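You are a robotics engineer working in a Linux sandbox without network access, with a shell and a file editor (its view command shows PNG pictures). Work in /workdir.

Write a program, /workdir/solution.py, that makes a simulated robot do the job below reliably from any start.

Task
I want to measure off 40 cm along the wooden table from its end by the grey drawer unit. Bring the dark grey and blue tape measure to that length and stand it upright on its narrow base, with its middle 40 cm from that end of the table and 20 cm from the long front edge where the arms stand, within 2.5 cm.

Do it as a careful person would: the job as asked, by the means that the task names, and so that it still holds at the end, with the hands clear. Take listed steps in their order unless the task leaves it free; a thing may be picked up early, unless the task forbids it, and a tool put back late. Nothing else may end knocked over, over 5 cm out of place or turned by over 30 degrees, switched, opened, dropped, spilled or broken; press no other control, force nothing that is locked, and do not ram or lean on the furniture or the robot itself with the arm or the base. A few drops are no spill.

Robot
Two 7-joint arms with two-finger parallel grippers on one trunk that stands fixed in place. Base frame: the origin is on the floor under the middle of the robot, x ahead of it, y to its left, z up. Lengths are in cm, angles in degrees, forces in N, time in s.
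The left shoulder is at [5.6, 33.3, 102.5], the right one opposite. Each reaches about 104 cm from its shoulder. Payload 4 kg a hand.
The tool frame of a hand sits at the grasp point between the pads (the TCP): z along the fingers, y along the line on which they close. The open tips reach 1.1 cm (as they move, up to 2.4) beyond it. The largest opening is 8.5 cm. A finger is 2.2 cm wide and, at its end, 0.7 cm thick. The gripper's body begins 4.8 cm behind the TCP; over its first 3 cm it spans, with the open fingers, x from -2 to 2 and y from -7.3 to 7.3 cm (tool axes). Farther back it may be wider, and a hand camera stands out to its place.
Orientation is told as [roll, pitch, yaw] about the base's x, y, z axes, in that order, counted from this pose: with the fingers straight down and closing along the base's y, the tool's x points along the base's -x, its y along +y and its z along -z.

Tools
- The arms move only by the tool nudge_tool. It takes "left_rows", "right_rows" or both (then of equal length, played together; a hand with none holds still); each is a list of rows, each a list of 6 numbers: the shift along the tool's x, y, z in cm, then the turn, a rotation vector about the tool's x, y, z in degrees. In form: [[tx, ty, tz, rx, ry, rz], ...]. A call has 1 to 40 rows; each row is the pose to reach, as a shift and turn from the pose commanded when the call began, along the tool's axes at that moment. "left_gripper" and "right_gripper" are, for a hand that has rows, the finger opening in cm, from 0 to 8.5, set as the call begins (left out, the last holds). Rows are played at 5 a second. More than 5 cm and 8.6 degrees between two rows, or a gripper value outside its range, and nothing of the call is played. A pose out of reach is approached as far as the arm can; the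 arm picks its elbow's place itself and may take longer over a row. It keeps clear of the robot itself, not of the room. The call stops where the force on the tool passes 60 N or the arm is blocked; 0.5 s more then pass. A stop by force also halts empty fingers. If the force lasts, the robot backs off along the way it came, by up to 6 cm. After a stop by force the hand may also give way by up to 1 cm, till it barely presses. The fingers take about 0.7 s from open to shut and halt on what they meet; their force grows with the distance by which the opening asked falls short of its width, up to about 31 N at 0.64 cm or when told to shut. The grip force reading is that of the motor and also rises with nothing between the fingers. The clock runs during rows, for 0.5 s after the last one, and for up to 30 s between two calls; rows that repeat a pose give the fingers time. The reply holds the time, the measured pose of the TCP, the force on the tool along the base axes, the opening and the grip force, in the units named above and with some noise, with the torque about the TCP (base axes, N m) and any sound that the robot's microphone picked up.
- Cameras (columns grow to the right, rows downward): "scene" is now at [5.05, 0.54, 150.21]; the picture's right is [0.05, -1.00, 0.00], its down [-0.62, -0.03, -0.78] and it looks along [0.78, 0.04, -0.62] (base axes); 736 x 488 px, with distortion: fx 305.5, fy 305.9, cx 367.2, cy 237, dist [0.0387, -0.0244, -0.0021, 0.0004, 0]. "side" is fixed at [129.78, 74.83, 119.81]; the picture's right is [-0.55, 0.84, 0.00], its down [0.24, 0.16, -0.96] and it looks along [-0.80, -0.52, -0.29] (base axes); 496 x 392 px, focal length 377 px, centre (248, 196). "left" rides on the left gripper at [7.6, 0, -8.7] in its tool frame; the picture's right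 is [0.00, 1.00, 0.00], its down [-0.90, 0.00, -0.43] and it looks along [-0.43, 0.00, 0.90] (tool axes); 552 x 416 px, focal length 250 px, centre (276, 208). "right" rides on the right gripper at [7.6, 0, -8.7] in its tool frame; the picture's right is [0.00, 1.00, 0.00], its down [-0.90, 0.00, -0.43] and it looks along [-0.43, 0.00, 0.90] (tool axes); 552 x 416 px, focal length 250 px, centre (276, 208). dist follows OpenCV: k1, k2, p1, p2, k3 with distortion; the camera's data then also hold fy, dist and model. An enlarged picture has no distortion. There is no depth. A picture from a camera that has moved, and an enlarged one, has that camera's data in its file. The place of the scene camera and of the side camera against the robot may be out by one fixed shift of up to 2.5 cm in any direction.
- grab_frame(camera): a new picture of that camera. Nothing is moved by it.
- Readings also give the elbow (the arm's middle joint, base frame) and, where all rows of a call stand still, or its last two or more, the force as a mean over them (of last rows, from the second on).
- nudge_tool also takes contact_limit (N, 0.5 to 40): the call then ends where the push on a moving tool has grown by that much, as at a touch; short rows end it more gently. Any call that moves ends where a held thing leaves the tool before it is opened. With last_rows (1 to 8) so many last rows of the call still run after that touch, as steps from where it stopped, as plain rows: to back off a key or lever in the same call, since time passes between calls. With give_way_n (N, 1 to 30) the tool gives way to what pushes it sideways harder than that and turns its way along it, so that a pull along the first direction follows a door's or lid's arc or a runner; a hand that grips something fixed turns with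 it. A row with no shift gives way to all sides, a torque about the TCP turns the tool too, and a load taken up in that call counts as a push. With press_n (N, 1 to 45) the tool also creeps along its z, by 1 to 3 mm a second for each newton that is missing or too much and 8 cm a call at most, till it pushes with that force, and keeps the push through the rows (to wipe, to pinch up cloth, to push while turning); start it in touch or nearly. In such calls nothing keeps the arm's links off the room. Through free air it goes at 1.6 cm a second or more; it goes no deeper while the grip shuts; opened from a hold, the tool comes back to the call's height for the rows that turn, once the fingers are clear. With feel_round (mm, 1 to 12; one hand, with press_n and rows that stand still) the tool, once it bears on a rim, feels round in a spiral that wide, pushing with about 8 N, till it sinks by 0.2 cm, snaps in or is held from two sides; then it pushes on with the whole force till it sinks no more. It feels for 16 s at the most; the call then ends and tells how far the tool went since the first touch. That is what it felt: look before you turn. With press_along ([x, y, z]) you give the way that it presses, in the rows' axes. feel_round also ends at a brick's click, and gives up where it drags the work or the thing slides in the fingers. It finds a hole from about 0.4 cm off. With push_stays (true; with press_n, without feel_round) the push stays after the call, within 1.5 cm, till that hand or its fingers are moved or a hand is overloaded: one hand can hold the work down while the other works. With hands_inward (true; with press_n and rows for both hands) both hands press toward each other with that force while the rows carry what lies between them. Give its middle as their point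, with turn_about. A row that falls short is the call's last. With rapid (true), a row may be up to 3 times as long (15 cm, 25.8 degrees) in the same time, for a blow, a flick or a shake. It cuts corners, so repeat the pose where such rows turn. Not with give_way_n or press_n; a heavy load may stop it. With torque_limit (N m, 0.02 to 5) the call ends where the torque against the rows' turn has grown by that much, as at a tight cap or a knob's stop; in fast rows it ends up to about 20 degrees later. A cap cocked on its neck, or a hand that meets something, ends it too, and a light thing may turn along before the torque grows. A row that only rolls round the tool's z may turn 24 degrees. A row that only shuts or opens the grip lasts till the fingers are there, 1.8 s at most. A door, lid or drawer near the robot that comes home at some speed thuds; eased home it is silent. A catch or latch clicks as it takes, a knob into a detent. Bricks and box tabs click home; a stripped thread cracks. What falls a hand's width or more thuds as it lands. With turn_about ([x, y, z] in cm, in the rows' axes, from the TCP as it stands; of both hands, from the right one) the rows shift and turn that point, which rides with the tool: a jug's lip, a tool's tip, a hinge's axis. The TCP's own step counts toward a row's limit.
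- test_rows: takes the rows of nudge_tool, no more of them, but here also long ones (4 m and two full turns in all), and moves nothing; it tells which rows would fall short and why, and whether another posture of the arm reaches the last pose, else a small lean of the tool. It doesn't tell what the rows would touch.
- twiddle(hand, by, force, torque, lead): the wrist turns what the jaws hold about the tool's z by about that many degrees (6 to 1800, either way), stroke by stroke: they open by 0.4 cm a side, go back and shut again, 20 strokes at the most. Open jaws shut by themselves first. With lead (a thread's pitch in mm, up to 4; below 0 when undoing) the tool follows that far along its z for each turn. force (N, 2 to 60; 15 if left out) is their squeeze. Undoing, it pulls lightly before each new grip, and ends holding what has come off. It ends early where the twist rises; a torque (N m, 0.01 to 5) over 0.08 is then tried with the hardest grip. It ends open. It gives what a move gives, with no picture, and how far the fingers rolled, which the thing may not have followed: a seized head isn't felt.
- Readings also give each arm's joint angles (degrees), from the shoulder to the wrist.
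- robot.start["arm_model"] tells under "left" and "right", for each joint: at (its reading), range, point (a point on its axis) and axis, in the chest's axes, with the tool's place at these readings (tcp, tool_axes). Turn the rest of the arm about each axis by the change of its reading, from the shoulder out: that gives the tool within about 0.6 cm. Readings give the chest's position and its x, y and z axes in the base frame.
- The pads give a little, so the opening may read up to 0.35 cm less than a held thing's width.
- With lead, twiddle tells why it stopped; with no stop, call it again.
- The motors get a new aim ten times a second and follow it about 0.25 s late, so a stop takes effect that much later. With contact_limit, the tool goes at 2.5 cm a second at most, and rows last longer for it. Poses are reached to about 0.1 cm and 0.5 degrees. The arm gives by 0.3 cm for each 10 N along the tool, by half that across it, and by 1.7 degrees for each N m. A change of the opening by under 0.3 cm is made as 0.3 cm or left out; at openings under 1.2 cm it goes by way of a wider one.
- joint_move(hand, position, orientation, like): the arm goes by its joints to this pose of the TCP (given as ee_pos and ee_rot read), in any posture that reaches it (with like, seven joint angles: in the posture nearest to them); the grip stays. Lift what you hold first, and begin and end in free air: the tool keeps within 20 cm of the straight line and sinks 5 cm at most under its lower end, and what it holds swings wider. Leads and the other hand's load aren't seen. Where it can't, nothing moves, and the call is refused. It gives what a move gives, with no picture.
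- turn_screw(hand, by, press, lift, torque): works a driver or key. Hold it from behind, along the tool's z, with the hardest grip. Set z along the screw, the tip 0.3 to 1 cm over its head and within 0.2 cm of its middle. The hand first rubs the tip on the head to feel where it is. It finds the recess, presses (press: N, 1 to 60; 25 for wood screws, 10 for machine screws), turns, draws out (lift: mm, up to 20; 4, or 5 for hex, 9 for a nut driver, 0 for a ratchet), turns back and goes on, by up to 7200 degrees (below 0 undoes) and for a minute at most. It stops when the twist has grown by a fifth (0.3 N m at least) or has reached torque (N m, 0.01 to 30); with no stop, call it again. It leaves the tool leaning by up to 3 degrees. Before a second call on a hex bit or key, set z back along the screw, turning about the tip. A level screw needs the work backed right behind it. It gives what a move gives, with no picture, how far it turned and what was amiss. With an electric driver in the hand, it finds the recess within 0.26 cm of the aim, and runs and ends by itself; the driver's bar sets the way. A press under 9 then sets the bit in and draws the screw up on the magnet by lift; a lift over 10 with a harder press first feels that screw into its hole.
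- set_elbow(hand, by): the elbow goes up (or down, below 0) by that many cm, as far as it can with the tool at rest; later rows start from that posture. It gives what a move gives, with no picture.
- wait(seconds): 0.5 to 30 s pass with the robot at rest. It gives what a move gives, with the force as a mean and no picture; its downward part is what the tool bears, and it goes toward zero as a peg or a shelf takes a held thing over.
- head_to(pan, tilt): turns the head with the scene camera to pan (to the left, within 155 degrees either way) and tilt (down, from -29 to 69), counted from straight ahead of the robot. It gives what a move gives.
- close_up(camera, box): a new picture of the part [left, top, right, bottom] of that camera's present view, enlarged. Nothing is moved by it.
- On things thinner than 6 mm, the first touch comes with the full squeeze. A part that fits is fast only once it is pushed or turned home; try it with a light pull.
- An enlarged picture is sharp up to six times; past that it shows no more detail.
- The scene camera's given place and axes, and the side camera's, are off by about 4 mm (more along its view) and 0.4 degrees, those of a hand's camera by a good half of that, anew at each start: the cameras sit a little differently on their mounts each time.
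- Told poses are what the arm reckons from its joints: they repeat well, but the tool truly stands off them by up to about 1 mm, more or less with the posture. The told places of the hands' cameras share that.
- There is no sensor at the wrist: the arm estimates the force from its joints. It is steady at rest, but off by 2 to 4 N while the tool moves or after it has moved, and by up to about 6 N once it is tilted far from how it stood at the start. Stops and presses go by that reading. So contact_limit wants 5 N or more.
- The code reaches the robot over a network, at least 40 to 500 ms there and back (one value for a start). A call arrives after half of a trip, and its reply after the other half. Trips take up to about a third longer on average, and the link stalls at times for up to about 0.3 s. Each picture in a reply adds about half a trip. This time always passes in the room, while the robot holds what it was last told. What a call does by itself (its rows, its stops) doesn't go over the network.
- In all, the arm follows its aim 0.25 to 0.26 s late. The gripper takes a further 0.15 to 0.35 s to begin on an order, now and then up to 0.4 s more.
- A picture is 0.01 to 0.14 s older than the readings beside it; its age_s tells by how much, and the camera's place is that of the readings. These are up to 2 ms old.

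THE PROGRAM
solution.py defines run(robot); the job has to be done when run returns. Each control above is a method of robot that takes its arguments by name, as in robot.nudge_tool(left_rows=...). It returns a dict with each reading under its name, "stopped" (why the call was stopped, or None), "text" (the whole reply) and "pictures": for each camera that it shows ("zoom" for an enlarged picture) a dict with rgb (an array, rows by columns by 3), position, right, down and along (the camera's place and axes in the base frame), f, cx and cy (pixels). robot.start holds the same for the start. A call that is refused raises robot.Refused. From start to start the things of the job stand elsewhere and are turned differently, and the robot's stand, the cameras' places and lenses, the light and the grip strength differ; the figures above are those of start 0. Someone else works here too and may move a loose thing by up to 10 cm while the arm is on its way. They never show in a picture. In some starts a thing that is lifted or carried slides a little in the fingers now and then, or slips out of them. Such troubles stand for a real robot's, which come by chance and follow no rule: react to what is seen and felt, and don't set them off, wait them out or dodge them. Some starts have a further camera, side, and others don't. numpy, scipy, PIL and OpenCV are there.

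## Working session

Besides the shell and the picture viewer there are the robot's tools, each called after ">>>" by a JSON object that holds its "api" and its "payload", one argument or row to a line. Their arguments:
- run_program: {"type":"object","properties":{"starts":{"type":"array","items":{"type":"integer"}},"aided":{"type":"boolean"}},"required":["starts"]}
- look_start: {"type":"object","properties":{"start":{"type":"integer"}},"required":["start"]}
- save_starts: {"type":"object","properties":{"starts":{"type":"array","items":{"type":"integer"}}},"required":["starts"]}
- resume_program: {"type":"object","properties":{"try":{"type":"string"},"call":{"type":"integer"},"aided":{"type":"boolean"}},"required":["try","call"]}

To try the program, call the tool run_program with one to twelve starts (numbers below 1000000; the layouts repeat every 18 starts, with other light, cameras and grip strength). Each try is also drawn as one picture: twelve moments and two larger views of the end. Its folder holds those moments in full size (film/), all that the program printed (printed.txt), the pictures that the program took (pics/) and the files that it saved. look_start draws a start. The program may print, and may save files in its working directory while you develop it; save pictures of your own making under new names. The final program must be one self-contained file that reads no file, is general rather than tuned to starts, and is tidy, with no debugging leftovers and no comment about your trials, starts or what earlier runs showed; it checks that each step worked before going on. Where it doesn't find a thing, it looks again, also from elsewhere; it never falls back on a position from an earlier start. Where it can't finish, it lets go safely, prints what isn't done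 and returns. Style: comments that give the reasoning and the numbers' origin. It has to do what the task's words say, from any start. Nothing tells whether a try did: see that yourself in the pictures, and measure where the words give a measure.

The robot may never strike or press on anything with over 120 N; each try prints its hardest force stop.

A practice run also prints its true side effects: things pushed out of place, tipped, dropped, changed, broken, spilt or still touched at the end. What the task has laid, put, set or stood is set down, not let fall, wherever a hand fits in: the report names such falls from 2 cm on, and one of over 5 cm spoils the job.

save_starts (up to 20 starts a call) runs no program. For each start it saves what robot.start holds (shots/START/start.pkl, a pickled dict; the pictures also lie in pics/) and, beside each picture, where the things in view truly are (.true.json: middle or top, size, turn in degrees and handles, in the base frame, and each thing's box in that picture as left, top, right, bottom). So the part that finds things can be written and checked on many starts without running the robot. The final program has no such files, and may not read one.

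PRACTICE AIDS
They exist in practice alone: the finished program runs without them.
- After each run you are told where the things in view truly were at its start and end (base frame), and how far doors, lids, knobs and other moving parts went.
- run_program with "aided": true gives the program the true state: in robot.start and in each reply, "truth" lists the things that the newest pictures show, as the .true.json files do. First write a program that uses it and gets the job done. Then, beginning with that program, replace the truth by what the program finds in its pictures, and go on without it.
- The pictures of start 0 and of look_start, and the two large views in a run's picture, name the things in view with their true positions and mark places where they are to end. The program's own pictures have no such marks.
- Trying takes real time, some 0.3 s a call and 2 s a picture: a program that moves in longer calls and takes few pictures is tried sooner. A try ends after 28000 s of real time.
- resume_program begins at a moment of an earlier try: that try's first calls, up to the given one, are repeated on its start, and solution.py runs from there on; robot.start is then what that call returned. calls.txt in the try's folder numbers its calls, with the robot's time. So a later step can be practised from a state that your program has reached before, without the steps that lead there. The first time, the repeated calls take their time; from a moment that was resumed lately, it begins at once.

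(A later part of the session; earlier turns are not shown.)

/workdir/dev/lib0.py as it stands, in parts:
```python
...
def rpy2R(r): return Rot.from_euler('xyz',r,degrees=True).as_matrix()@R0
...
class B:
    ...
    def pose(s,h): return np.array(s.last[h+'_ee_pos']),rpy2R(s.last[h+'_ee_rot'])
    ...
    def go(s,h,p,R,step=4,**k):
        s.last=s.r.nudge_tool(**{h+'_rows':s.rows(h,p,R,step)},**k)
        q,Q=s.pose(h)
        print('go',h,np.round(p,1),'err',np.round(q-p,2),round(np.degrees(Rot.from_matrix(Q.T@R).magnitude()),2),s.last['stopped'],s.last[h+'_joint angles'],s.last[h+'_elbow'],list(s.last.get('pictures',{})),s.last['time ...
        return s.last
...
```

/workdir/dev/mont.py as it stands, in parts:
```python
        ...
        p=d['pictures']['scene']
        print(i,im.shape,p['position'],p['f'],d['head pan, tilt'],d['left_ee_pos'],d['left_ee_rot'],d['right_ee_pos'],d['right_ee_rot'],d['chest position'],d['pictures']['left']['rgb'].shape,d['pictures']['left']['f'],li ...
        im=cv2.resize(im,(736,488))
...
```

View /workdir/dev/a.png

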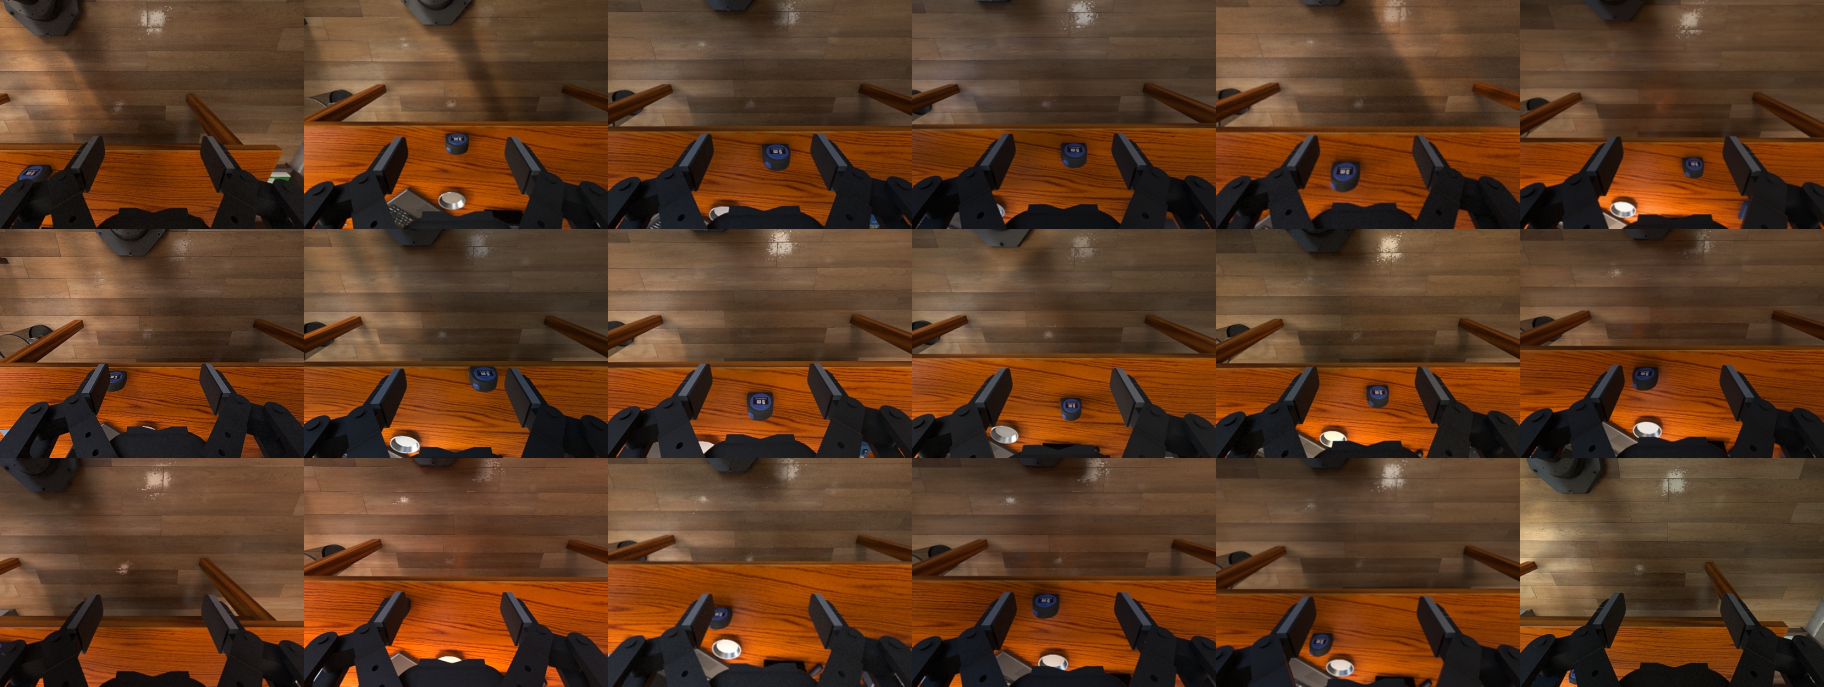

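```bash
cd /workdir; cat > dev/shape2.py <<'E'
import pickle,cv2,numpy as np
from scipy.optimize import minimize
from scipy.spatial.transform import Rotation as Rot
L=pickle.load(open('runs/002_start0/log.pkl','rb'))
cams=[r['pictures']['zoom'] for t,r in L if t=='zoom'][:7]
def proj(c,P):
    d=P-c['position']; z=d@c['along']
    return np.stack([c['cx']+c['f']*(d@c['right'])/z,c['cy']+c['f']*(d@c['down'])/z],-1)
T=np.array([65.2,32,79.35]); Rm=Rot.from_euler('z',-90,degrees=True).as_matrix()
def ring(prof,y): return np.c_[prof[:,0],np.full(len(prof),y),prof[:,1]]
def model(p):
    r,zc,xl,xr,zs,hb,rd,rd2,hd,xd,zd,bx,bz,bl,bw,bt,xc,bl2,br2=p
    a=np.radians(np.arange(0,181,15)); 
    prof=np.r_[np.c_[xc+r*np.cos(a),zc+r*np.sin(a)],[[xl,zs],[xl,-2.9],[bl2,-3.35],[br2,-3.35],[xr,-2.9],[xr,zs]]]
    body=np.r_[ring(prof,hb),ring(prof,-hb)]
    a=np.radians(np.arange(0,360,20)); c=np.c_[np.cos(a),np.sin(a)]
    discs=[np.r_[ring(c*rd+[xd,zd],s*1.6),ring(c*rd2+[xd,zd],s*hd)] for s in(-1,1)]
    n=np.array([bx,0,bz])/np.hypot(bx,bz); t=np.array([n[2],0,-n[0]])
    a=np.radians(np.arange(22.5,360,45))
    o=np.outer(np.cos(a)*bl,t)+np.outer(np.sin(a)*bw,[0,1,0])+[bx,0,bz]
    return body,discs,np.r_[o,(o-[bx,0,bz])*.7+[bx,0,bz]+n*bt],n
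marks=[np.array([[x,-2.0,z] for x in(-2,2) for z in(-1.2,1.2)]),np.array([[x,2.1,z] for x in(-1.1,1.1) for z in(-2.2,2.3)])]
def draw(c,m,off,sc):
    body,discs,btn,n=m
    cc=dict(c); cc['position']=c['position']+off[0]*c['right']+off[1]*c['down']+off[2]*c['along']
    eye=Rm.T@(cc['position']-T); near=int(eye[1]>0)
    parts=[(discs[1-near],2),(discs[near],2),(btn,2),(body,1)]
    if abs(eye[1])>1.6: parts.append((discs[near],2))
    if abs(eye[1])>2.1: parts.append((marks[near],3))
    if (eye-btn.mean(0))@n>0: parts.append((btn,2))
    lab=np.zeros(c['rgb'].shape[:2],np.uint8)
    for P,l in parts:
        uv=proj(cc,P@Rm.T+T)-.5
        cv2.fillConvexPoly(lab,cv2.convexHull(np.round(uv*16).astype(np.int32)),l,8,4)
    return lab
G=[]
for c in cams:
    im=cv2.GaussianBlur(c['rgb'].astype(np.float32),(0,0),1.2); R,Gr,B=im[...,0],im[...,1],im[...,2]
    wood=np.clip(((R-B)/(R+B+4)-.35)/.3,0,1); blue=np.clip(((B-Gr)/(B+Gr+8)-.03)/.14,0,1)*(1-wood); dark=1-wood-blue
    G.append(np.stack([0*wood,dark-wood-.5*blue,2*blue-wood-.5*dark,.5-1.5*blue],-1).reshape(-1,4))
idx=np.arange(len(G[0]))
def cost(v):
    m=model(v[:19]); return -sum(g[idx,draw(c,m,v[19:],1).ravel()].sum() for c,g in zip(cams,G))/1e4
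v=np.array([3.4,-.05,-3.5,3.6,-1.2,1.6,2.65,2.45,2.0,0,0,2.3,2.4,1.1,.85,.4,0,-3.2,3.3,0,0,0])
print(cost(v))
for it in range(3):
    for st in (.1,.04,.015):
        for i in range(len(v)):
            f=cost(v)
            for s in(st,-st):
                while True:
                    w=v.copy(); w[i]+=s; g=cost(w)
                    if g<f: v,f=w,g
                    else: break
    print(f,dict(zip('r,zc,xl,xr,zs,hb,rd,rd2,hd,xd,zd,bx,bz,bl,bw,bt,xc,bl2,br2,o0,o1,o2'.split(','),v.round(2).tolist())))
ims=[]
for c in cams:
    lab=draw(c,model(v[:19]),v[19:],1); im=c['rgb'][:,:,::-1].copy()
    im[cv2.morphologyEx(lab,cv2.MORPH_GRADIENT,np.ones((2,2),np.uint8))>0]=(0,255,0); ims.append(im[10:410,100:450])
cv2.imwrite('dev/a.png',np.vstack([np.hstack(ims[:4]),np.hstack(ims[3:7])]))
E
time python3 dev/shape2.py
```

```text
-37.461437
-39.964745 {'r': 3.47, 'zc': -0.05, 'xl': -3.38, 'xr': 3.63, 'zs': -0.61, 'hb': 1.5, 'rd': 2.72, 'rd2': 2.58, 'hd': 1.94, 'xd': -0.02, 'zd': 0.1, 'bx': 2.26, 'bz': 2.7, 'bl': 1.09, 'bw': 0.94, 'bt': 0.46, 'xc': 0.11, 'bl2': -3.2, 'br2': 2.5, 'o0': -0.02, 'o1': -0.02, 'o2': -0.14}
-40.361958 {'r': 3.48, 'zc': -0.01, 'xl': -3.4, 'xr': 3.58, 'zs': -0.46, 'hb': 1.54, 'rd': 2.72, 'rd2': 2.64, 'hd': 1.94, 'xd': -0.03, 'zd': 0.19, 'bx': 2.28, 'bz': 2.77, 'bl': 1.11, 'bw': 0.94, 'bt': 0.46, 'xc': 0.11, 'bl2': -2.9, 'br2': 2.14, 'o0': -0.02, 'o1': -0.02, 'o2': -0.36}
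-40.42658 {'r': 3.5, 'zc': -0.01, 'xl': -3.43, 'xr': 3.58, 'zs': -0.51, 'hb': 1.54, 'rd': 2.72, 'rd2': 2.64, 'hd': 1.94, 'xd': -0.03, 'zd': 0.19, 'bx': 2.28, 'bz': 2.8, 'bl': 1.12, 'bw': 0.92, 'bt': 0.46, 'xc': 0.1, 'bl2': -2.5, 'br2': 1.38, 'o0': -0.02, 'o1': -0.02, 'o2': -0.39}
real	0m7.557s
user	0m7.189s
sys	0m0.210s
```

View /workdir/dev/a.png

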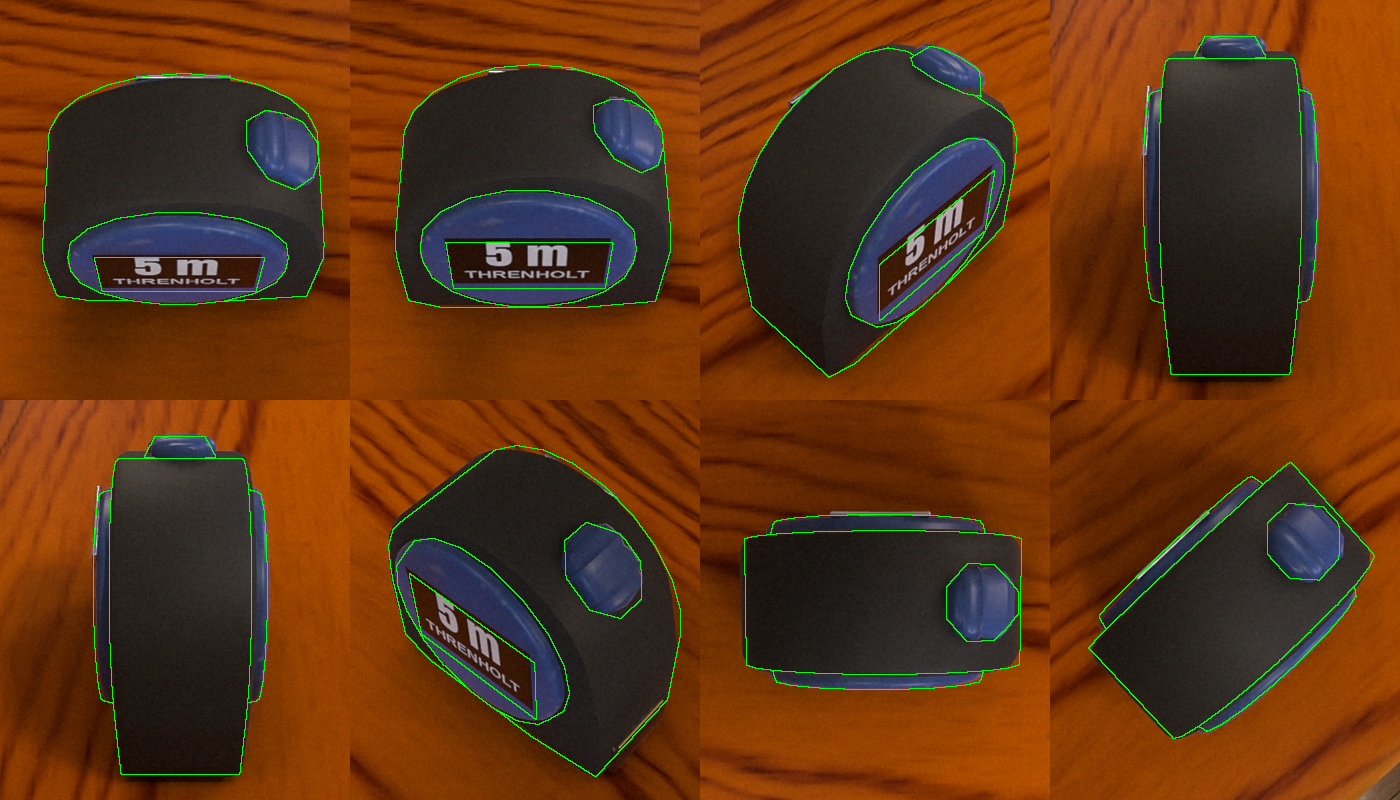

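```bash
cd /workdir; cat > dev/pads.py <<'E'
import pickle,cv2,numpy as np,sys
sys.path.insert(0,'dev')
from lib0 import *
ims=[]
for i in [8,9,13,16]:
    d=pickle.load(open(f'shots/{i}/start.pkl','rb')); h='left'
    c=d['pictures'][h]; p=np.array(d[h+'_ee_pos']); R=rpy2R(d[h+'_ee_rot'])
    print(R.T@(c['position']-p),R.T@c['along'])
    im=cv2.resize(c['rgb'][225:335,110:440,::-1],None,fx=4,fy=4,interpolation=cv2.INTER_CUBIC)
    im=(255*(im/255.)**.7).astype(np.uint8)
    for s in(-1,1):
        P=np.array([[x,s*y,z] for x in(-1.1,1.1) for y in(4.25,4.95) for z in(-2.65,1.1)])@R.T+p
        dd=P-c['position']; z=dd@c['along']; uv=np.c_[c['cx']+c['f']*(dd@c['right'])/z,c['cy']+c['f']*(dd@c['down'])/z]
        cv2.polylines(im,[cv2.convexHull(((uv-[110,225])*4).astype(np.int32))],True,(0,255,0))
    ims.append(im)
cv2.imwrite('dev/a.png',np.vstack(ims[:3]))
E
python3 dev/pads.py
```

```text
[ 7.57 -0.04 -8.74] [-4.300e-01 -1.000e-04  9.028e-01]
[ 7.53473433  0.03       -8.75316392] [-4.31926450e-01 -9.00000000e-04  9.01955227e-01]
[ 7.6   0.01 -8.78] [-4.301e-01 -5.000e-04  9.027e-01]
[ 7.54        0.02469341 -8.77005646] [-0.4314     -0.00162536  0.90220421]
```

View /workdir/dev/a.png

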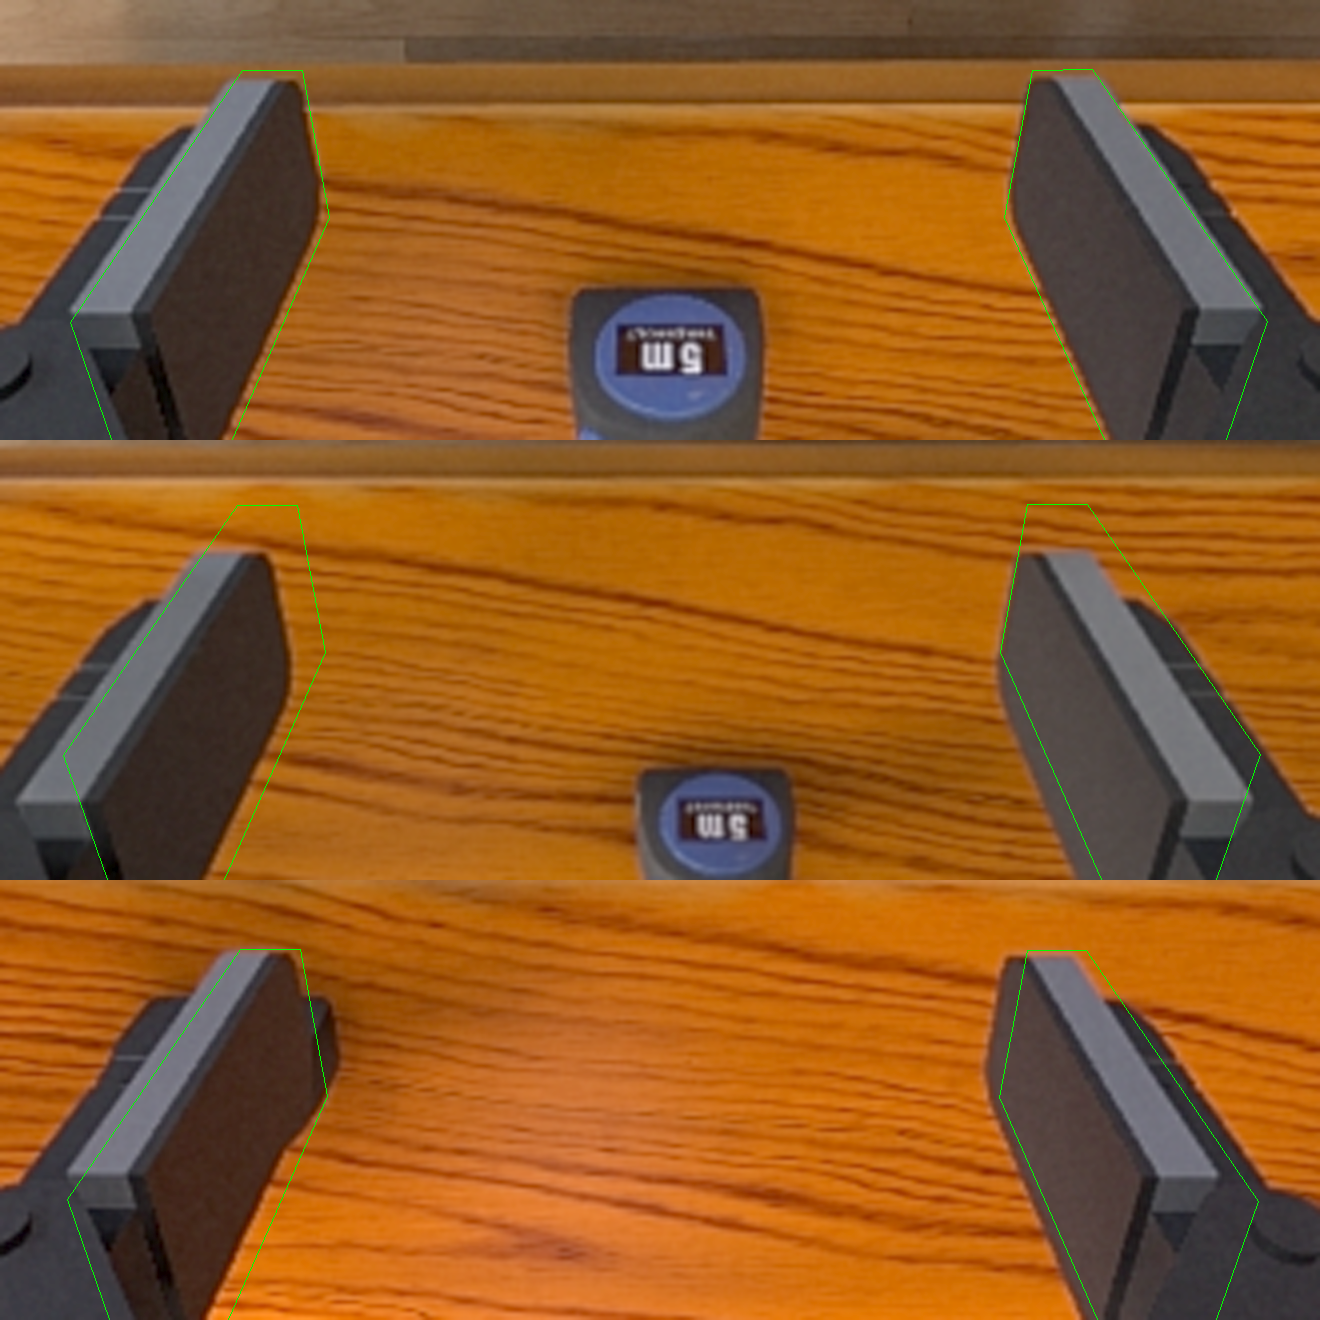

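```bash
cd /workdir; cat > dev/p1.py <<'E'
"""Stand the tape measure 40 cm from the table's drawer end, 20 cm from its front edge.

The head camera finds the table and the tape measure roughly. A hand camera then
measures the table's corner, from which the mark is laid off. The tape measure is
found by laying a drawing of it over enlarged pictures, and is carried low over the
table: in one go where one arm reaches both places, else by way of a spot that both
arms reach. After every move it is looked at again, and whatever is still amiss (it
was moved, it slipped, it fell over) is planned for anew.

Lengths are in cm and angles in degrees, in the robot's base frame unless noted.
"""
from collections import namedtuple
from itertools import product

import cv2
import numpy as np
from scipy.optimize import least_squares, minimize
from scipy.spatial.transform import Rotation
from scipy.stats import theilslopes

FROM_END, FROM_FRONT, TOLERANCE = 40.0, 20.0, 2.5  # as the task gives them
GOOD_ENOUGH = 1.2  # leaves half the tolerance for the error of measuring
DESK_HEIGHT = 75.0  # a usual desk; only aims the cameras until the top is measured
OPEN = 8.5
UP = np.array([0.0, 0.0, 1.0])

Pose = namedtuple("Pose", "at axes")  # a place, and a frame's x, y, z axes as columns


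class Setback(Exception):
    """A step did not work out; the job goes on from a fresh look."""


class GiveUp(Exception):
    """The job cannot be finished."""


# ---------------------------------------------------------------- geometry

def turn(axis, angle):
    return Rotation.from_rotvec(np.multiply(axis, angle), degrees=True).as_matrix()


def turn_between(a, b):
    """Rotation vector, in the frame a, that leads from the axes a to the axes b."""
    return Rotation.from_matrix(a.T @ b).as_rotvec(degrees=True)


def angle_between(a, b):
    return np.linalg.norm(turn_between(a, b))


def bearing(vector):
    return np.degrees(np.arctan2(vector[1], vector[0]))


def unit(vectors):
    return vectors / np.maximum(np.linalg.norm(vectors, axis=-1, keepdims=True), 1e-9)


def box(xs, ys, zs):
    return np.array(list(product(xs, ys, zs)), float)


def placed(points, pose):
    return points @ pose.axes.T + pose.at


def hand_axes(heading, tilt):
    """Tool axes with level jaws and the fingers tilted from plumb toward a heading.

    The camera sits on the heading's side, so a positive tilt keeps it on top,
    away from the table.
    """
    heading, tilt = np.broadcast_arrays(np.radians(heading), np.radians(tilt))
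    ahead = np.stack([np.cos(heading), np.sin(heading), 0 * heading], -1)
    cos, sin = np.cos(tilt)[..., None], np.sin(tilt)[..., None]
    x, z = ahead * cos + UP * sin, ahead * sin - UP * cos
    return np.stack([x, np.cross(z, x), z], -1)


# ---------------------------------------------------------------- pictures

class View:
    """A picture with its camera; `hand` holds solids that hide part of it."""

    def __init__(self, picture, shift=0.0, hand=(), scale=1.0):
        self.rgb = cv2.resize(np.asarray(picture["rgb"], np.float32), None, fx=scale,
                              fy=scale, interpolation=cv2.INTER_AREA)
        self.eye = np.asarray(picture["position"], float) + shift
        self.axes = np.array([picture[k] for k in ("right", "down", "along")], float)
        self.focal = scale * np.array([picture["f"], picture.get("fy", picture["f"])])
        self.centre = scale * np.array([picture["cx"], picture["cy"]]) - 0.5
        self.dist = picture.get("dist")
        self.seen = self.draw([(solid, 1) for solid in hand]) == 0

    def project(self, points):
        local = (points - self.eye) @ self.axes.T
        flat = local[..., :2] / np.maximum(local[..., 2:], 0.5)
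        if self.dist is not None:
            k1, k2, p1, p2, k3 = self.dist
            x, y = flat[..., 0], flat[..., 1]
            # The lens formula folds back far outside the picture, so it is capped there.
            r2 = np.minimum(x * x + y * y, 2.5)
            gain = 1 + r2 * (k1 + r2 * (k2 + r2 * k3))
            flat = np.stack([x * gain + 2 * p1 * x * y + p2 * (r2 + 2 * x * x),
                             y * gain + 2 * p2 * x * y + p1 * (r2 + 2 * y * y)], -1)
        return flat * self.focal + self.centre

    def on_level(self, pixel, height):
        """Where a pixel of a picture without distortion meets a level plane."""
        ray = np.append((pixel - self.centre) / self.focal, 1.0) @ self.axes
        return self.eye + ray * (height - self.eye[2]) / ray[2]

    def draw(self, solids):
        """Paint convex solids, given as (points, label), one over the other."""
        labels = np.zeros(self.rgb.shape[:2], np.uint8)
        for points, label in solids:
            outline = cv2.convexHull(np.round(self.project(points) * 16).astype(np.int32))
            cv2.fillConvexPoly(labels, outline, label, cv2.LINE_8, 4)
        return labels

    def sample(self, points):
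        """The colours at a grid of points in the room, and which of them are in sight."""
        pixels = np.clip(self.project(points), -9, 9999).astype(np.float32)
        seen = cv2.remap(self.seen.astype(np.uint8), pixels, None, cv2.INTER_NEAREST)
        rgb = cv2.remap(self.rgb, pixels, None, cv2.INTER_LINEAR, borderMode=cv2.BORDER_REPLICATE)
        return rgb, seen > 0


def ramp(values, low, high):
    return np.clip((values - low) / (high - low), 0, 1)


def warmth(rgb):
    """Red against blue: about 0.9 on the table, 0.35 on the floor, 0.1 on grey things."""
    return (rgb[..., 0] - rgb[..., 2]) / (rgb[..., 0] + rgb[..., 2] + 4)


def woodness(rgb):
    """0 to 1. A lamp's sheen pales the wood, but leaves it far more red than blue."""
    return np.maximum(ramp(warmth(rgb), 0.42, 0.68), ramp(rgb[..., 0] - rgb[..., 2], 85, 115))


def tape_colours(rgb):
    """How far each pixel is the case's dark grey, and how far its blue (0 to 1)."""
    rgb = cv2.GaussianBlur(rgb, (0, 0), 0.6)
    green, blue = rgb[..., 1], rgb[..., 2]
    not_wood = 1 - woodness(rgb)
    dim = not_wood * (1 - ramp(green, 110, 160))
    # Blue against green reads about 0.25 on the discs and 0 on the grey.
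    bluish = ramp((blue - green) / (blue + green + 10), 0.04, 0.16)
    return dim * (1 - bluish), not_wood * bluish


def best_near(cost, steps, precision=0.1):
    """Offsets that lower a cost most, sought in the given steps; also that cost."""
    count = len(steps)
    simplex = np.vstack([np.zeros(count), np.eye(count)])
    found = minimize(lambda v: cost(v * steps), np.zeros(count), method="Nelder-Mead",
                     options={"initial_simplex": simplex, "xatol": precision,
                              "fatol": np.inf, "maxfev": 300})
    return found.x * steps, found.fun


# ---------------------------------------------------------------- the gripper in its own camera

def hand_solids(tool, gap):
    """Generous solids round fingers and palm: the part of a picture to leave out."""
    half = gap / 2
    tip = 1.1 + 1.3 * np.sqrt(max(0.0, 1 - gap / OPEN))  # the tips advance as they shut
    solids = [box((-4.0, 4.0), (-4.5, 4.5), (-7.0, -4.6))]
    for side in (-1, 1):
        solids.append(box((-1.35, 1.35), side * (half + np.array([-0.2, 1.5])), (-3.0, tip + 0.3)))
        solids.append(np.vstack([box((-2.2, 2.2), side * (half + np.array([0.2, 3.4])), [tip - 3.4]),
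                                 box((-2.2, 2.2), (side * 0.5, side * 7.8), [-6.5])]))
    return [placed(solid, tool) for solid in solids]


def camera_offset(picture, tool):
    """How far a hand camera sits off its told place (tool axes), or None.

    The mount is out by a few mm, about as much as the open jaws clear the case's
    length. The open fingertips, whose size the robot's data give, show it when they
    are seen against bare wood.
    """
    view = View(picture)
    fingers, tips = [], []
    for side in (-1, 1):
        fingers.append(box((-1.1, 1.1), (side * 4.28, side * 4.93), (-2.6, 1.05)))
        fingers.append(box((-0.7, 0.7), (side * 4.9, side * 5.5), (-2.6, 0.25)))  # the pad's backing
        tips.append(box((-1.6, 1.9), (side * 3.4, side * 5.6), (0.2, 2.2)))
    around = view.draw([(placed(tip, tool), 1) for tip in tips]) > 0
    finger = 1 - woodness(view.rgb)[around]

    def mismatch(offset):
        moved = Pose(tool.at - tool.axes @ offset, tool.axes)
        drawn = view.draw([(placed(solid, moved), 1) for solid in fingers])
        return np.abs(drawn[around] - finger).mean()

    first, _ = best_near(mismatch, np.full(3, 0.3))
    more, rest = best_near(lambda step: mismatch(first + step), np.full(3, 0.1))
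    print('DBG offset', (first + more).round(2), round(rest, 3))
    return first + more if rest < 0.06 else None


# ---------------------------------------------------------------- the tape measure

# Its own frame: x along the base toward the hook, y along the reel's axle, z up, from
# the middle of the case. All sizes are read off enlarged pictures of it.
TAPE_SIZE = np.array([7.2, 3.2, 6.7])
GREY, BLUE, PLATE = 1, 2, 3
# The ways in which it can rest: upright, on either face, on either end.
RESTS = [np.eye(3)] + [turn(axis, angle) for axis in np.eye(3)[:2] for angle in (90, -90)]
SURE = 0.62  # least share of a drawing's full score that counts as a find


def slab(outline, ys):
    return np.array([(x, y, z) for y in ys for x, z in outline])


def oval(rx, rz, count):
    angles = np.linspace(0, 2 * np.pi, count, endpoint=False)
    return np.column_stack([rx * np.cos(angles), rz * np.sin(angles)])


CASE = slab([(3.25, -3.35), (3.55, -3.0), (3.6, -1.0), (3.45, 0.7), (3.0, 1.95), (2.2, 2.75),
             (1.1, 3.25), (0.0, 3.35), (-1.1, 3.15), (-2.2, 2.5), (-2.95, 1.55), (-3.35, 0.4),
             (-3.45, -1.0), (-3.4, -3.0), (-3.1, -3.35)], (-1.55, 1.55))
DISCS = [slab(oval(2.65, 2.65, 18), (side * 1.6, side * 1.95)) for side in (-1, 1)]
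# The label on one disc and the mirror-like belt clip on the other have no telling colour.
PLATES = [box((-2.0, 2.0), [-2.0], (-1.1, 1.3)), box((-1.1, 1.1), [2.1], (-2.1, 2.4))]
BUTTON_WAY = unit(np.array([0.65, 0.0, 0.76]))
BUTTON = np.array([BUTTON_WAY * out + np.cross(BUTTON_WAY, (0, 1, 0)) * a * size + (0, b * size, 0)
                   for out, size in ((3.5, 1.0), (3.95, 0.7)) for a, b in oval(1.1, 0.9, 8)])


def is_upright(tape):
    return tape.axes[2, 2] > 0.9


def rest_height(axes):
    """Height of the case's middle over the table when it rests with these axes."""
    return np.abs(axes[2]) @ TAPE_SIZE / 2


class TapeFit:
    """Scores drawings of the tape measure against one picture."""

    def __init__(self, view):
        self.view = view
        grey, blue = tape_colours(view.rgb)
        other = 1 - grey - blue
        # What a pixel earns under each label. Blue counts double, as it alone tells
        # the case from other dark things and shows which way it is turned.
        self.gains = {GREY: grey - other - 0.5 * blue, BLUE: 2 * blue - other - 0.5 * grey,
                      PLATE: 0.5 - 1.5 * blue}
        self.gains = {k: (gain * view.seen).astype(np.float32) for k, gain in self.gains.items()}
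        self.full = {GREY: 1.0, BLUE: 2.0, PLATE: 0.5}

    def draw(self, tape):
        eye = (self.view.eye - tape.at) @ tape.axes
        solids = [(DISCS[0], BLUE), (DISCS[1], BLUE), (BUTTON, BLUE), (CASE, GREY)]
        if abs(eye[1]) > 2.1:
            near = int(eye[1] > 0)
            solids += [(DISCS[near], BLUE), (PLATES[near], PLATE)]
        if eye @ BUTTON_WAY > 3.5:
            solids.append((BUTTON, BLUE))
        return self.view.draw([(placed(points, tape), label) for points, label in solids])

    def score(self, tape):
        labels = self.draw(tape)
        return sum(gain[labels == label].sum() for label, gain in self.gains.items())

    def quality(self, tape):
        """The score as a share of what a perfect match would earn."""
        labels = self.draw(tape)
        in_sight = labels[self.view.seen]
        if np.count_nonzero(in_sight) < 0.4 * max(np.count_nonzero(labels), 100):
            return 0.0
        return self.score(tape) / sum(full * np.sum(in_sight == k) for k, full in self.full.items())

    def slide(self, tape):
        """Slide a drawing over the whole picture: its best score and the pose there."""
        labels = self.draw(tape)
        left, top, width, height = cv2.boundingRect(labels)
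        if not width:
            return -np.inf, tape
        patch = labels[top:top + height, left:left + width]
        scores = sum(cv2.matchTemplate(gain, (patch == label).astype(np.float32), cv2.TM_CCORR)
                     for label, gain in self.gains.items())
        _, best, _, corner = cv2.minMaxLoc(scores)
        pixel = self.view.project(tape.at) + corner - (left, top)
        return best, Pose(self.view.on_level(pixel, tape.at[2]), tape.axes)

    def settle(self, tape, shifts, axis):
        """The best pose nearby, shifting along two directions and turning about one."""
        def moved(v):
            return Pose(tape.at + v[:2] @ shifts, turn(axis, v[2]) @ tape.axes)

        for steps in ((0.5, 0.5, 8.0), (0.2, 0.2, 3.0)):
            tape = moved(best_near(lambda v: -self.score(moved(v)), np.array(steps))[0])
        return tape

    def on_table(self, near, height):
        """The pose at rest on the table that fits best, or None if none fits well."""
        def candidates(spot, step):
            turned = [turn(UP, yaw) @ rest for rest in RESTS for yaw in range(0, 360, step)]
            found = [self.slide(Pose(np.append(spot[:2], height + rest_height(axes)), axes))
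                     for axes in turned]
            return [tape for _, tape in sorted(found, key=lambda pair: -pair[0])]

        # The first round finds the place, so that the second draws in true perspective.
        shortlist = candidates(candidates(near, 45)[0].at, 15)[:8]
        tape = max((self.settle(tape, np.eye(3)[:2], UP) for tape in shortlist), key=self.score)
        print('DBG fit', tape.at.round(2), 'up', tape.axes[2].round(1), 'yaw', round(bearing(tape.axes[:, 0]), 1), 'q', round(self.quality(tape), 2))
        return tape if self.quality(tape) > SURE else None
E
cat > dev/t1.py <<'E'
import sys,time,pickle; sys.path.insert(0,'dev')
from p1 import *
from lib0 import rpy2R
offs=[]
for i in range(18):
    d=pickle.load(open(f'shots/{i}/start.pkl','rb'))
    for h in('left','right'):
        tool=Pose(np.array(d[h+'_ee_pos']),rpy2R(d[h+'_ee_rot']))
        print(i,h,end=' ');o=camera_offset(d['pictures'][h],tool)
        if o is not None: offs.append(o)
print(np.mean(offs,0),np.std(offs,0),len(offs))
L=pickle.load(open('runs/002_start0/log.pkl','rb'))
for t,r in L:
    if t=='zoom':
        t0=time.time(); TapeFit(View(r['pictures']['zoom'],scale=.35)).on_table(np.array([66.5,30.5,79]),76); print(time.time()-t0)
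E
python3 dev/t1.py
```

```text
0 left DBG offset [-0.18  0.26 -2.16] 0.238
0 right DBG offset [ 0.3  -0.13 -0.07] 0.023
1 left DBG offset [-0.02 -0.05  0.47] 0.082
1 right DBG offset [0.39 0.07 0.05] 0.04
2 left DBG offset [-0.34 -0.14  0.33] 0.182
2 right DBG offset [ 0.22 -0.05  0.32] 0.199
3 left DBG offset [-0.25  0.04  0.19] 0.136
3 right DBG offset [-0.29 -0.13 -2.04] 0.255
4 left DBG offset [0.12 0.19 0.03] 0.179
4 right DBG offset [-0.08 -0.13  0.51] 0.029
5 left DBG offset [-1.29 -0.08 -1.23] 0.202
5 right DBG offset [-0.26 -0.1  -2.11] 0.227
6 left DBG offset [ 0.34 -0.3  -0.86] 0.373
6 right DBG offset [0.02 0.18 0.15] 0.047
7 left DBG offset [0.05 0.06 0.57] 0.356
7 right DBG offset [ 0.21  0.08 -0.1 ] 0.222
8 left DBG offset [-0.21  0.06  0.08] 0.301
8 right DBG offset [-0.32 -0.01 -2.03] 0.216
9 left DBG offset [0.13 0.25 0.55] 0.141
9 right DBG offset [-0.64  0.01 -1.71] 0.228
10 left DBG offset [0.05 0.13 0.48] 0.331
10 right DBG offset [ 0.08  0.08 -0.21] 0.211
11 left DBG offset [-0.08  0.02  0.37] 0.081
11 right DBG offset [ 0.01 -0.    0.29] 0.119
12 left DBG offset [-0.56  0.02 -1.75] 0.322
12 right DBG offset [-0.36  0.02  0.45] 0.103
13 left DBG offset [-0.07  0.21  0.01] 0.072
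13 right DBG offset [ 0.25  0.03 -0.09] 0.134
14 left DBG offset [ 0.08 -0.13  0.06] 0.076
14 right DBG offset [-0.14  0.19  0.61] 0.02
15 left DBG offset [-0.3  -0.1   0.51] 0.039
15 right DBG offset [ 0.15 -0.19 -0.01] 0.163
16 left DBG offset [-0.19  0.09  0.96] 0.275
16 right DBG offset [-0.06 -0.04  0.49] 0.319
17 left DBG offset [-0.94 -0.55 -1.19] 0.398
17 right DBG offset [-1.09 -0.05 -1.57] 0.212
[0.02955137 0.0136015  0.28978466] [0.24400115 0.13817844 0.25984348] 6
DBG fit [65.17 31.99 79.35] up [0. 0. 1.] yaw -89.9 q 0.86
0.5409884452819824
DBG fit [65.28 31.97 79.35] up [0. 0. 1.] yaw -90.5 q 0.85
0.5493335723876953
DBG fit [65.32 31.96 79.35] up [0. 0. 1.] yaw -88.5 q 0.88
0.5614917278289795
DBG fit [65.13 32.   79.35] up [0. 0. 1.] yaw -90.2 q 0.84
0.54134202003479
DBG fit [65.29 32.09 79.35] up [0. 0. 1.] yaw -91.3 q 0.87
0.579822301864624
DBG fit [65.15 32.02 79.35] up [0. 0. 1.] yaw -90.0 q 0.85
0.49732255935668945
DBG fit [65.11 32.03 79.35] up [0. 0. 1.] yaw -90.5 q 0.85
0.48798418045043945
DBG fit [64.65 32.78 79.35] up [0. 0. 1.] yaw -92.8 q 0.86
0.32262468338012695
```

```bash
cd /workdir; cat > dev/p2.py <<'E'


# ---------------------------------------------------------------- the table

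class Table:
    """The top's frame: from the front corner at the drawer end, along and inward."""

    def __init__(self, corner, yaw, hand):
        self.corner = np.asarray(corner, float)
        self.height = self.corner[2]
        self.yaw = yaw  # bearing of the inward direction
        self.hand = hand  # 1 where `along` runs to the robot's left, else -1
        self.inward, leftward, _ = turn(UP, yaw).T
        self.along = hand * leftward

    def point(self, along, depth, above=0.0):
        return (self.corner + np.multiply.outer(along, self.along)
                + np.multiply.outer(depth, self.inward) + np.multiply.outer(above, UP))

    def measure(self, points):
        """Distances of points from the drawer end and from the front edge."""
        return (points - self.corner) @ self.along, (points - self.corner) @ self.inward


class Plan:
    """Pictures laid out on a level plane in front of the robot, as seen from above."""

    CELL = 0.5
    ORIGIN = np.array([20.0, -150.0])  # the grid covers all that the arms reach, and more

    def __init__(self, views, height):
        cells = np.stack(np.meshgrid(np.arange(280), np.arange(600), indexing="ij"), -1)
        self.points = np.dstack([self.ORIGIN + cells * self.CELL, np.full(cells.shape[:2], height)])
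        self.rgb = np.zeros(self.points.shape, np.float32)
        self.seen = np.zeros(cells.shape[:2], bool)
        for view in views:
            rgb, seen = view.sample(self.points)
            self.rgb[seen] = rgb[seen]
            self.seen |= seen
        self.wood = (woodness(self.rgb) > 0.5) & self.seen

    def window(self, size):
        return (int(size / self.CELL) | 1,) * 2

    def lookup(self, grid, points):
        cells = np.round((points[..., :2] - self.ORIGIN) / self.CELL).astype(int)
        cells = np.clip(cells, 0, np.array(grid.shape[:2]) - 1)
        return grid[cells[..., 0], cells[..., 1]]

    def rough_table(self):
        """The table to within a few cm, with its corner at the drawer end; or None."""
        wood = cv2.morphologyEx(self.wood.astype(np.uint8), cv2.MORPH_OPEN, np.ones(self.window(4)))
        count, labels, stats, _ = cv2.connectedComponentsWithStats(wood)
        if count < 2 or stats[1:, cv2.CC_STAT_AREA].max() * self.CELL ** 2 < 1500:
            return None
        top = labels == 1 + np.argmax(stats[1:, cv2.CC_STAT_AREA])
        columns = np.flatnonzero(top.any(0))
        front = self.points[top.argmax(0)[columns], columns]
        # Medians, because the legs stick out of the front edge in such a plan.
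        slope, start = theilslopes(front[:, 0], front[:, 1], method="joint")[:2]
        edge = Table((start, 0, front[0, 2]), -np.degrees(np.arctan(slope)), 1)
        along, depth = edge.measure(self.points[top])
        rows = [along[np.abs(depth - d) < 1] for d in range(6, 26, 2)]
        if not all(len(row) for row in rows):
            return None
        ends = {1: np.median([row.min() for row in rows]), -1: np.median([row.max() for row in rows])}
        tables = [Table(edge.point(end, 0), edge.yaw, hand) for hand, end in ends.items()]
        return min(tables, key=self.warmth_beyond)

    def warmth_beyond(self, table):
        """The colour just past a table end: the grey drawer unit reads lowest."""
        patch = table.point(*np.meshgrid(np.arange(-35.0, -10), np.arange(30.0, 70)))
        seen = self.lookup(self.seen, patch)
        print('DBG beyond', table.hand, seen.mean().round(2), np.median(warmth(self.lookup(self.rgb, patch))[seen]).round(2), table.corner.round(1), round(table.yaw, 1))
        return np.median(warmth(self.lookup(self.rgb, patch))[seen]) if seen.any() else np.inf

    def tape_like_spots(self, table, count):
        """Places on the table with something small, dark and partly blue, likeliest first."""
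        grey, blue = (colour * self.seen for colour in tape_colours(self.rgb))
        blue = blue * (self.rgb[..., 1] < 1.5 * self.rgb[..., 0] + 5)  # its blue is no teal
        thing = np.minimum(cv2.blur(grey + blue, self.window(5)), 0.7)
        crowd = cv2.blur((self.seen & ~self.wood).astype(np.float32), self.window(17))
        score = thing - crowd + np.minimum(3 * cv2.blur(blue, self.window(5)), 0.5)
        along, depth = table.measure(self.points)
        score[(along < 0) | (depth < 0) | (depth > 50) | (crowd > 0.7)] = 0
        spots = []
        while len(spots) < count and score.max() > 0.25:
            spots.append(self.points[np.unravel_index(score.argmax(), score.shape)])
            print('DBG spot', spots[-1], score.max().round(2))
            score[np.linalg.norm(self.points - spots[-1], axis=-1) < 8] = 0
        return spots

    def room(self, table, ignore):
        """Each cell's distance from the things on the table, but for one at `ignore`."""
        along, depth = table.measure(self.points)
        # The head camera may be out by 2.5 cm, so the top's border is left out. The
        # tape measure covers 5 cm round its middle and some more from a slanted view.
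        things = (self.seen & ~self.wood & (along > 5) & (depth > 5)
                  & (np.linalg.norm(self.points[..., :2] - ignore[:2], axis=-1) > 9))
        things = cv2.morphologyEx(things.astype(np.uint8), cv2.MORPH_OPEN, np.ones((2, 2)))
        return cv2.distanceTransform(1 - things, cv2.DIST_L2, 5) * self.CELL


def edge_points(view, table, front):
    """Points where the wood ends toward the front (or the drawer end), on the table's plane."""
    across = np.arange(-12.0, 12.0, 0.05)
    lengthwise = np.arange(6.0, 60.0 if front else 30.0, 0.5)
    a, b = np.meshgrid(across, lengthwise)
    grid = table.point(b, a) if front else table.point(a, b)
    rgb, seen = view.sample(grid)
    wood = woodness(rgb) * seen
    # A step is judged over 1 cm to either side, all of which must be in sight.
    side = 20
    step = cv2.filter2D(wood, -1, np.r_[-np.ones(side), 0, np.ones(side)][None] / side)
    step *= cv2.erode(seen.astype(np.uint8), np.ones((1, 2 * side + 1)))
    rows = np.flatnonzero(step.max(1) > 0.6)
    return grid[rows, step.argmax(1)[rows]]


def fit_corner(views, rough):
    """The table from views of both edges, or None.

    The views are taken from over the top, where an edge's outline is the top's own
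    rim and not the board's lower side. Seen from several places, the outlines only
    agree at the top's true height.
    """
    sets = [(view.eye, front, edge_points(view, rough, front))
            for view in views for front in (True, False)]
    sets = [entry for entry in sets if len(entry[2]) >= 10]
    print('DBG sets', [(f, len(p)) for _, f, p in sets])
    fronts = sum(front for _, front, _ in sets)
    if min(fronts, len(sets) - fronts) < 2:
        return None

    def misses(v):
        table = Table(v[:3], v[3], rough.hand)
        return [table.measure(eye + (points - eye) * (v[2] - eye[2]) / (rough.height - eye[2]))[int(front)]
                for eye, front, points in sets]

    v = np.append(rough.corner, rough.yaw)
    for scale in (1.0, 0.15):
        v = least_squares(lambda v: np.concatenate(misses(v)), v, loss="cauchy", f_scale=scale).x
    print('DBG corner', v.round(2), [np.median(np.abs(miss)).round(2) for miss in misses(v)])
    if max(np.median(np.abs(miss)) for miss in misses(v)) > 0.4:
        return None
    return Table(v[:3], v[3], rough.hand)


# ---------------------------------------------------------------- the arms

def zyz(frames):
    """Angles of the turns about z, y and z that give these frames (middle one positive)."""
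    return np.degrees(np.stack([np.arctan2(frames[..., 1, 2], frames[..., 0, 2]),
                                np.arccos(np.clip(frames[..., 2, 2], -1, 1)),
                                np.arctan2(frames[..., 2, 1], -frames[..., 2, 0])], -1))


def wrap(angles):
    return (angles + 180) % 360 - 180


class Kinematics:
    """An arm as ball, hinge and ball, to judge poses and choose a posture for them."""

    SWIVELS = np.array([0, -15, 15, -30, 30, -45, 45, -60, 60])  # the elbow, from straight up

    def __init__(self, model, chest):
        points = placed(np.array(model["point"]), chest)
        self.shoulder = points[1]
        self.upper = np.linalg.norm(points[3] - points[1])
        self.fore = np.linalg.norm(points[5] - points[3])
        self.hand = np.linalg.norm(placed(np.array(model["tcp"]), chest) - points[5])
        self.low, self.high = np.array(model["range"], float).T
        # With all joints at zero the arm points up and its joints turn about z and y
        # by turns. Following them out gives each one's sense and the tool's mounting.
        frame, self.senses = np.eye(3), np.zeros(7)
        for i, (axis, angle) in enumerate(zip(model["axis"], model["at"])):
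            own = np.eye(3)[1 if i % 2 else 2]
            self.senses[i] = np.sign(np.dot(axis, frame @ own))
            frame = frame @ turn(own, self.senses[i] * angle)
        self.mount = frame.T @ np.array(model["tool_axes"]).T

    def postures(self, pose):
        """Joint angles for poses, for each swivel and both wrist bends, and their strain."""
        span = (pose.at - self.hand * pose.axes[..., 2] - self.shoulder)[..., None, :]
        reach = np.linalg.norm(span, axis=-1, keepdims=True)
        line = span / reach
        level = unit(np.cross(UP, line))
        swivels = np.radians(self.SWIVELS)[:, None]
        outward = np.cos(swivels) * np.cross(line, level) + np.sin(swivels) * level
        cos = np.clip((self.upper ** 2 + reach ** 2 - self.fore ** 2) / (2 * self.upper * reach), -1, 0.9999)
        upper = cos * line + np.sqrt(1 - cos ** 2) * outward
        fore = unit(span - self.upper * upper)
        hinge = unit(np.cross(outward, line))
        upper_axes, fore_axes = (np.stack([np.cross(hinge, z), hinge, z], -1) for z in (upper, fore))
        elbow = np.degrees(np.arccos(np.clip((upper * fore).sum(-1, keepdims=True), -1, 1)))
        wrist = zyz(np.swapaxes(fore_axes, -1, -2) @ (pose.axes @ self.mount.T)[..., None, :, :])
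        joints = np.concatenate([np.concatenate([zyz(upper_axes), elbow, bend], -1)
                                 for bend in (wrist, wrap(wrist * (1, -1, 1) + (180, 0, 180)))], -2)
        joints = joints * self.senses
        spare = np.minimum(joints - self.low, self.high - joints)
        # Strain grows near a joint's end, with the arm nearly straight, with the elbow
        # swung out, and with a straight wrist, where small moves spin the forearm.
        slack = self.upper + self.fore - reach[..., 0]
        strain = ((1 - ramp(spare, 0, 35)) ** 2).sum(-1) * 3 + 3 * (1 - ramp(slack, 0, 6)) ** 2
        strain += (np.tile(self.SWIVELS, 2) / 60) ** 2 + (1 - ramp(np.abs(joints[..., 5]), 5, 25))
        strain += (joints[..., 4] / 180) ** 2
        return joints, np.where((spare.min(-1) > 8) & (slack > 1.5), strain, np.inf)

    def strain(self, pose):
        """About 0 for an easy pose, 3 for an awkward one, infinite out of reach."""
        return self.postures(pose)[1].min(-1)

    def posture(self, pose):
        joints, strain = self.postures(pose)
        return joints[strain.argmin()]


LEVEL_HAND = np.diag([-1.0, 1.0, -1.0])  # the tool's axes at roll, pitch and yaw zero


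class Arm:
    """One arm with its gripper and camera."""

    def __init__(self, robot, name, readings):
        self.robot, self.name, self.readings = robot, name, readings
        chest = Pose(np.array(readings["chest position"]), np.array(readings["chest axes"]).T)
        self.model = Kinematics(robot.start["arm_model"][name], chest)
        self.camera_offset = None

    @property
    def pose(self):
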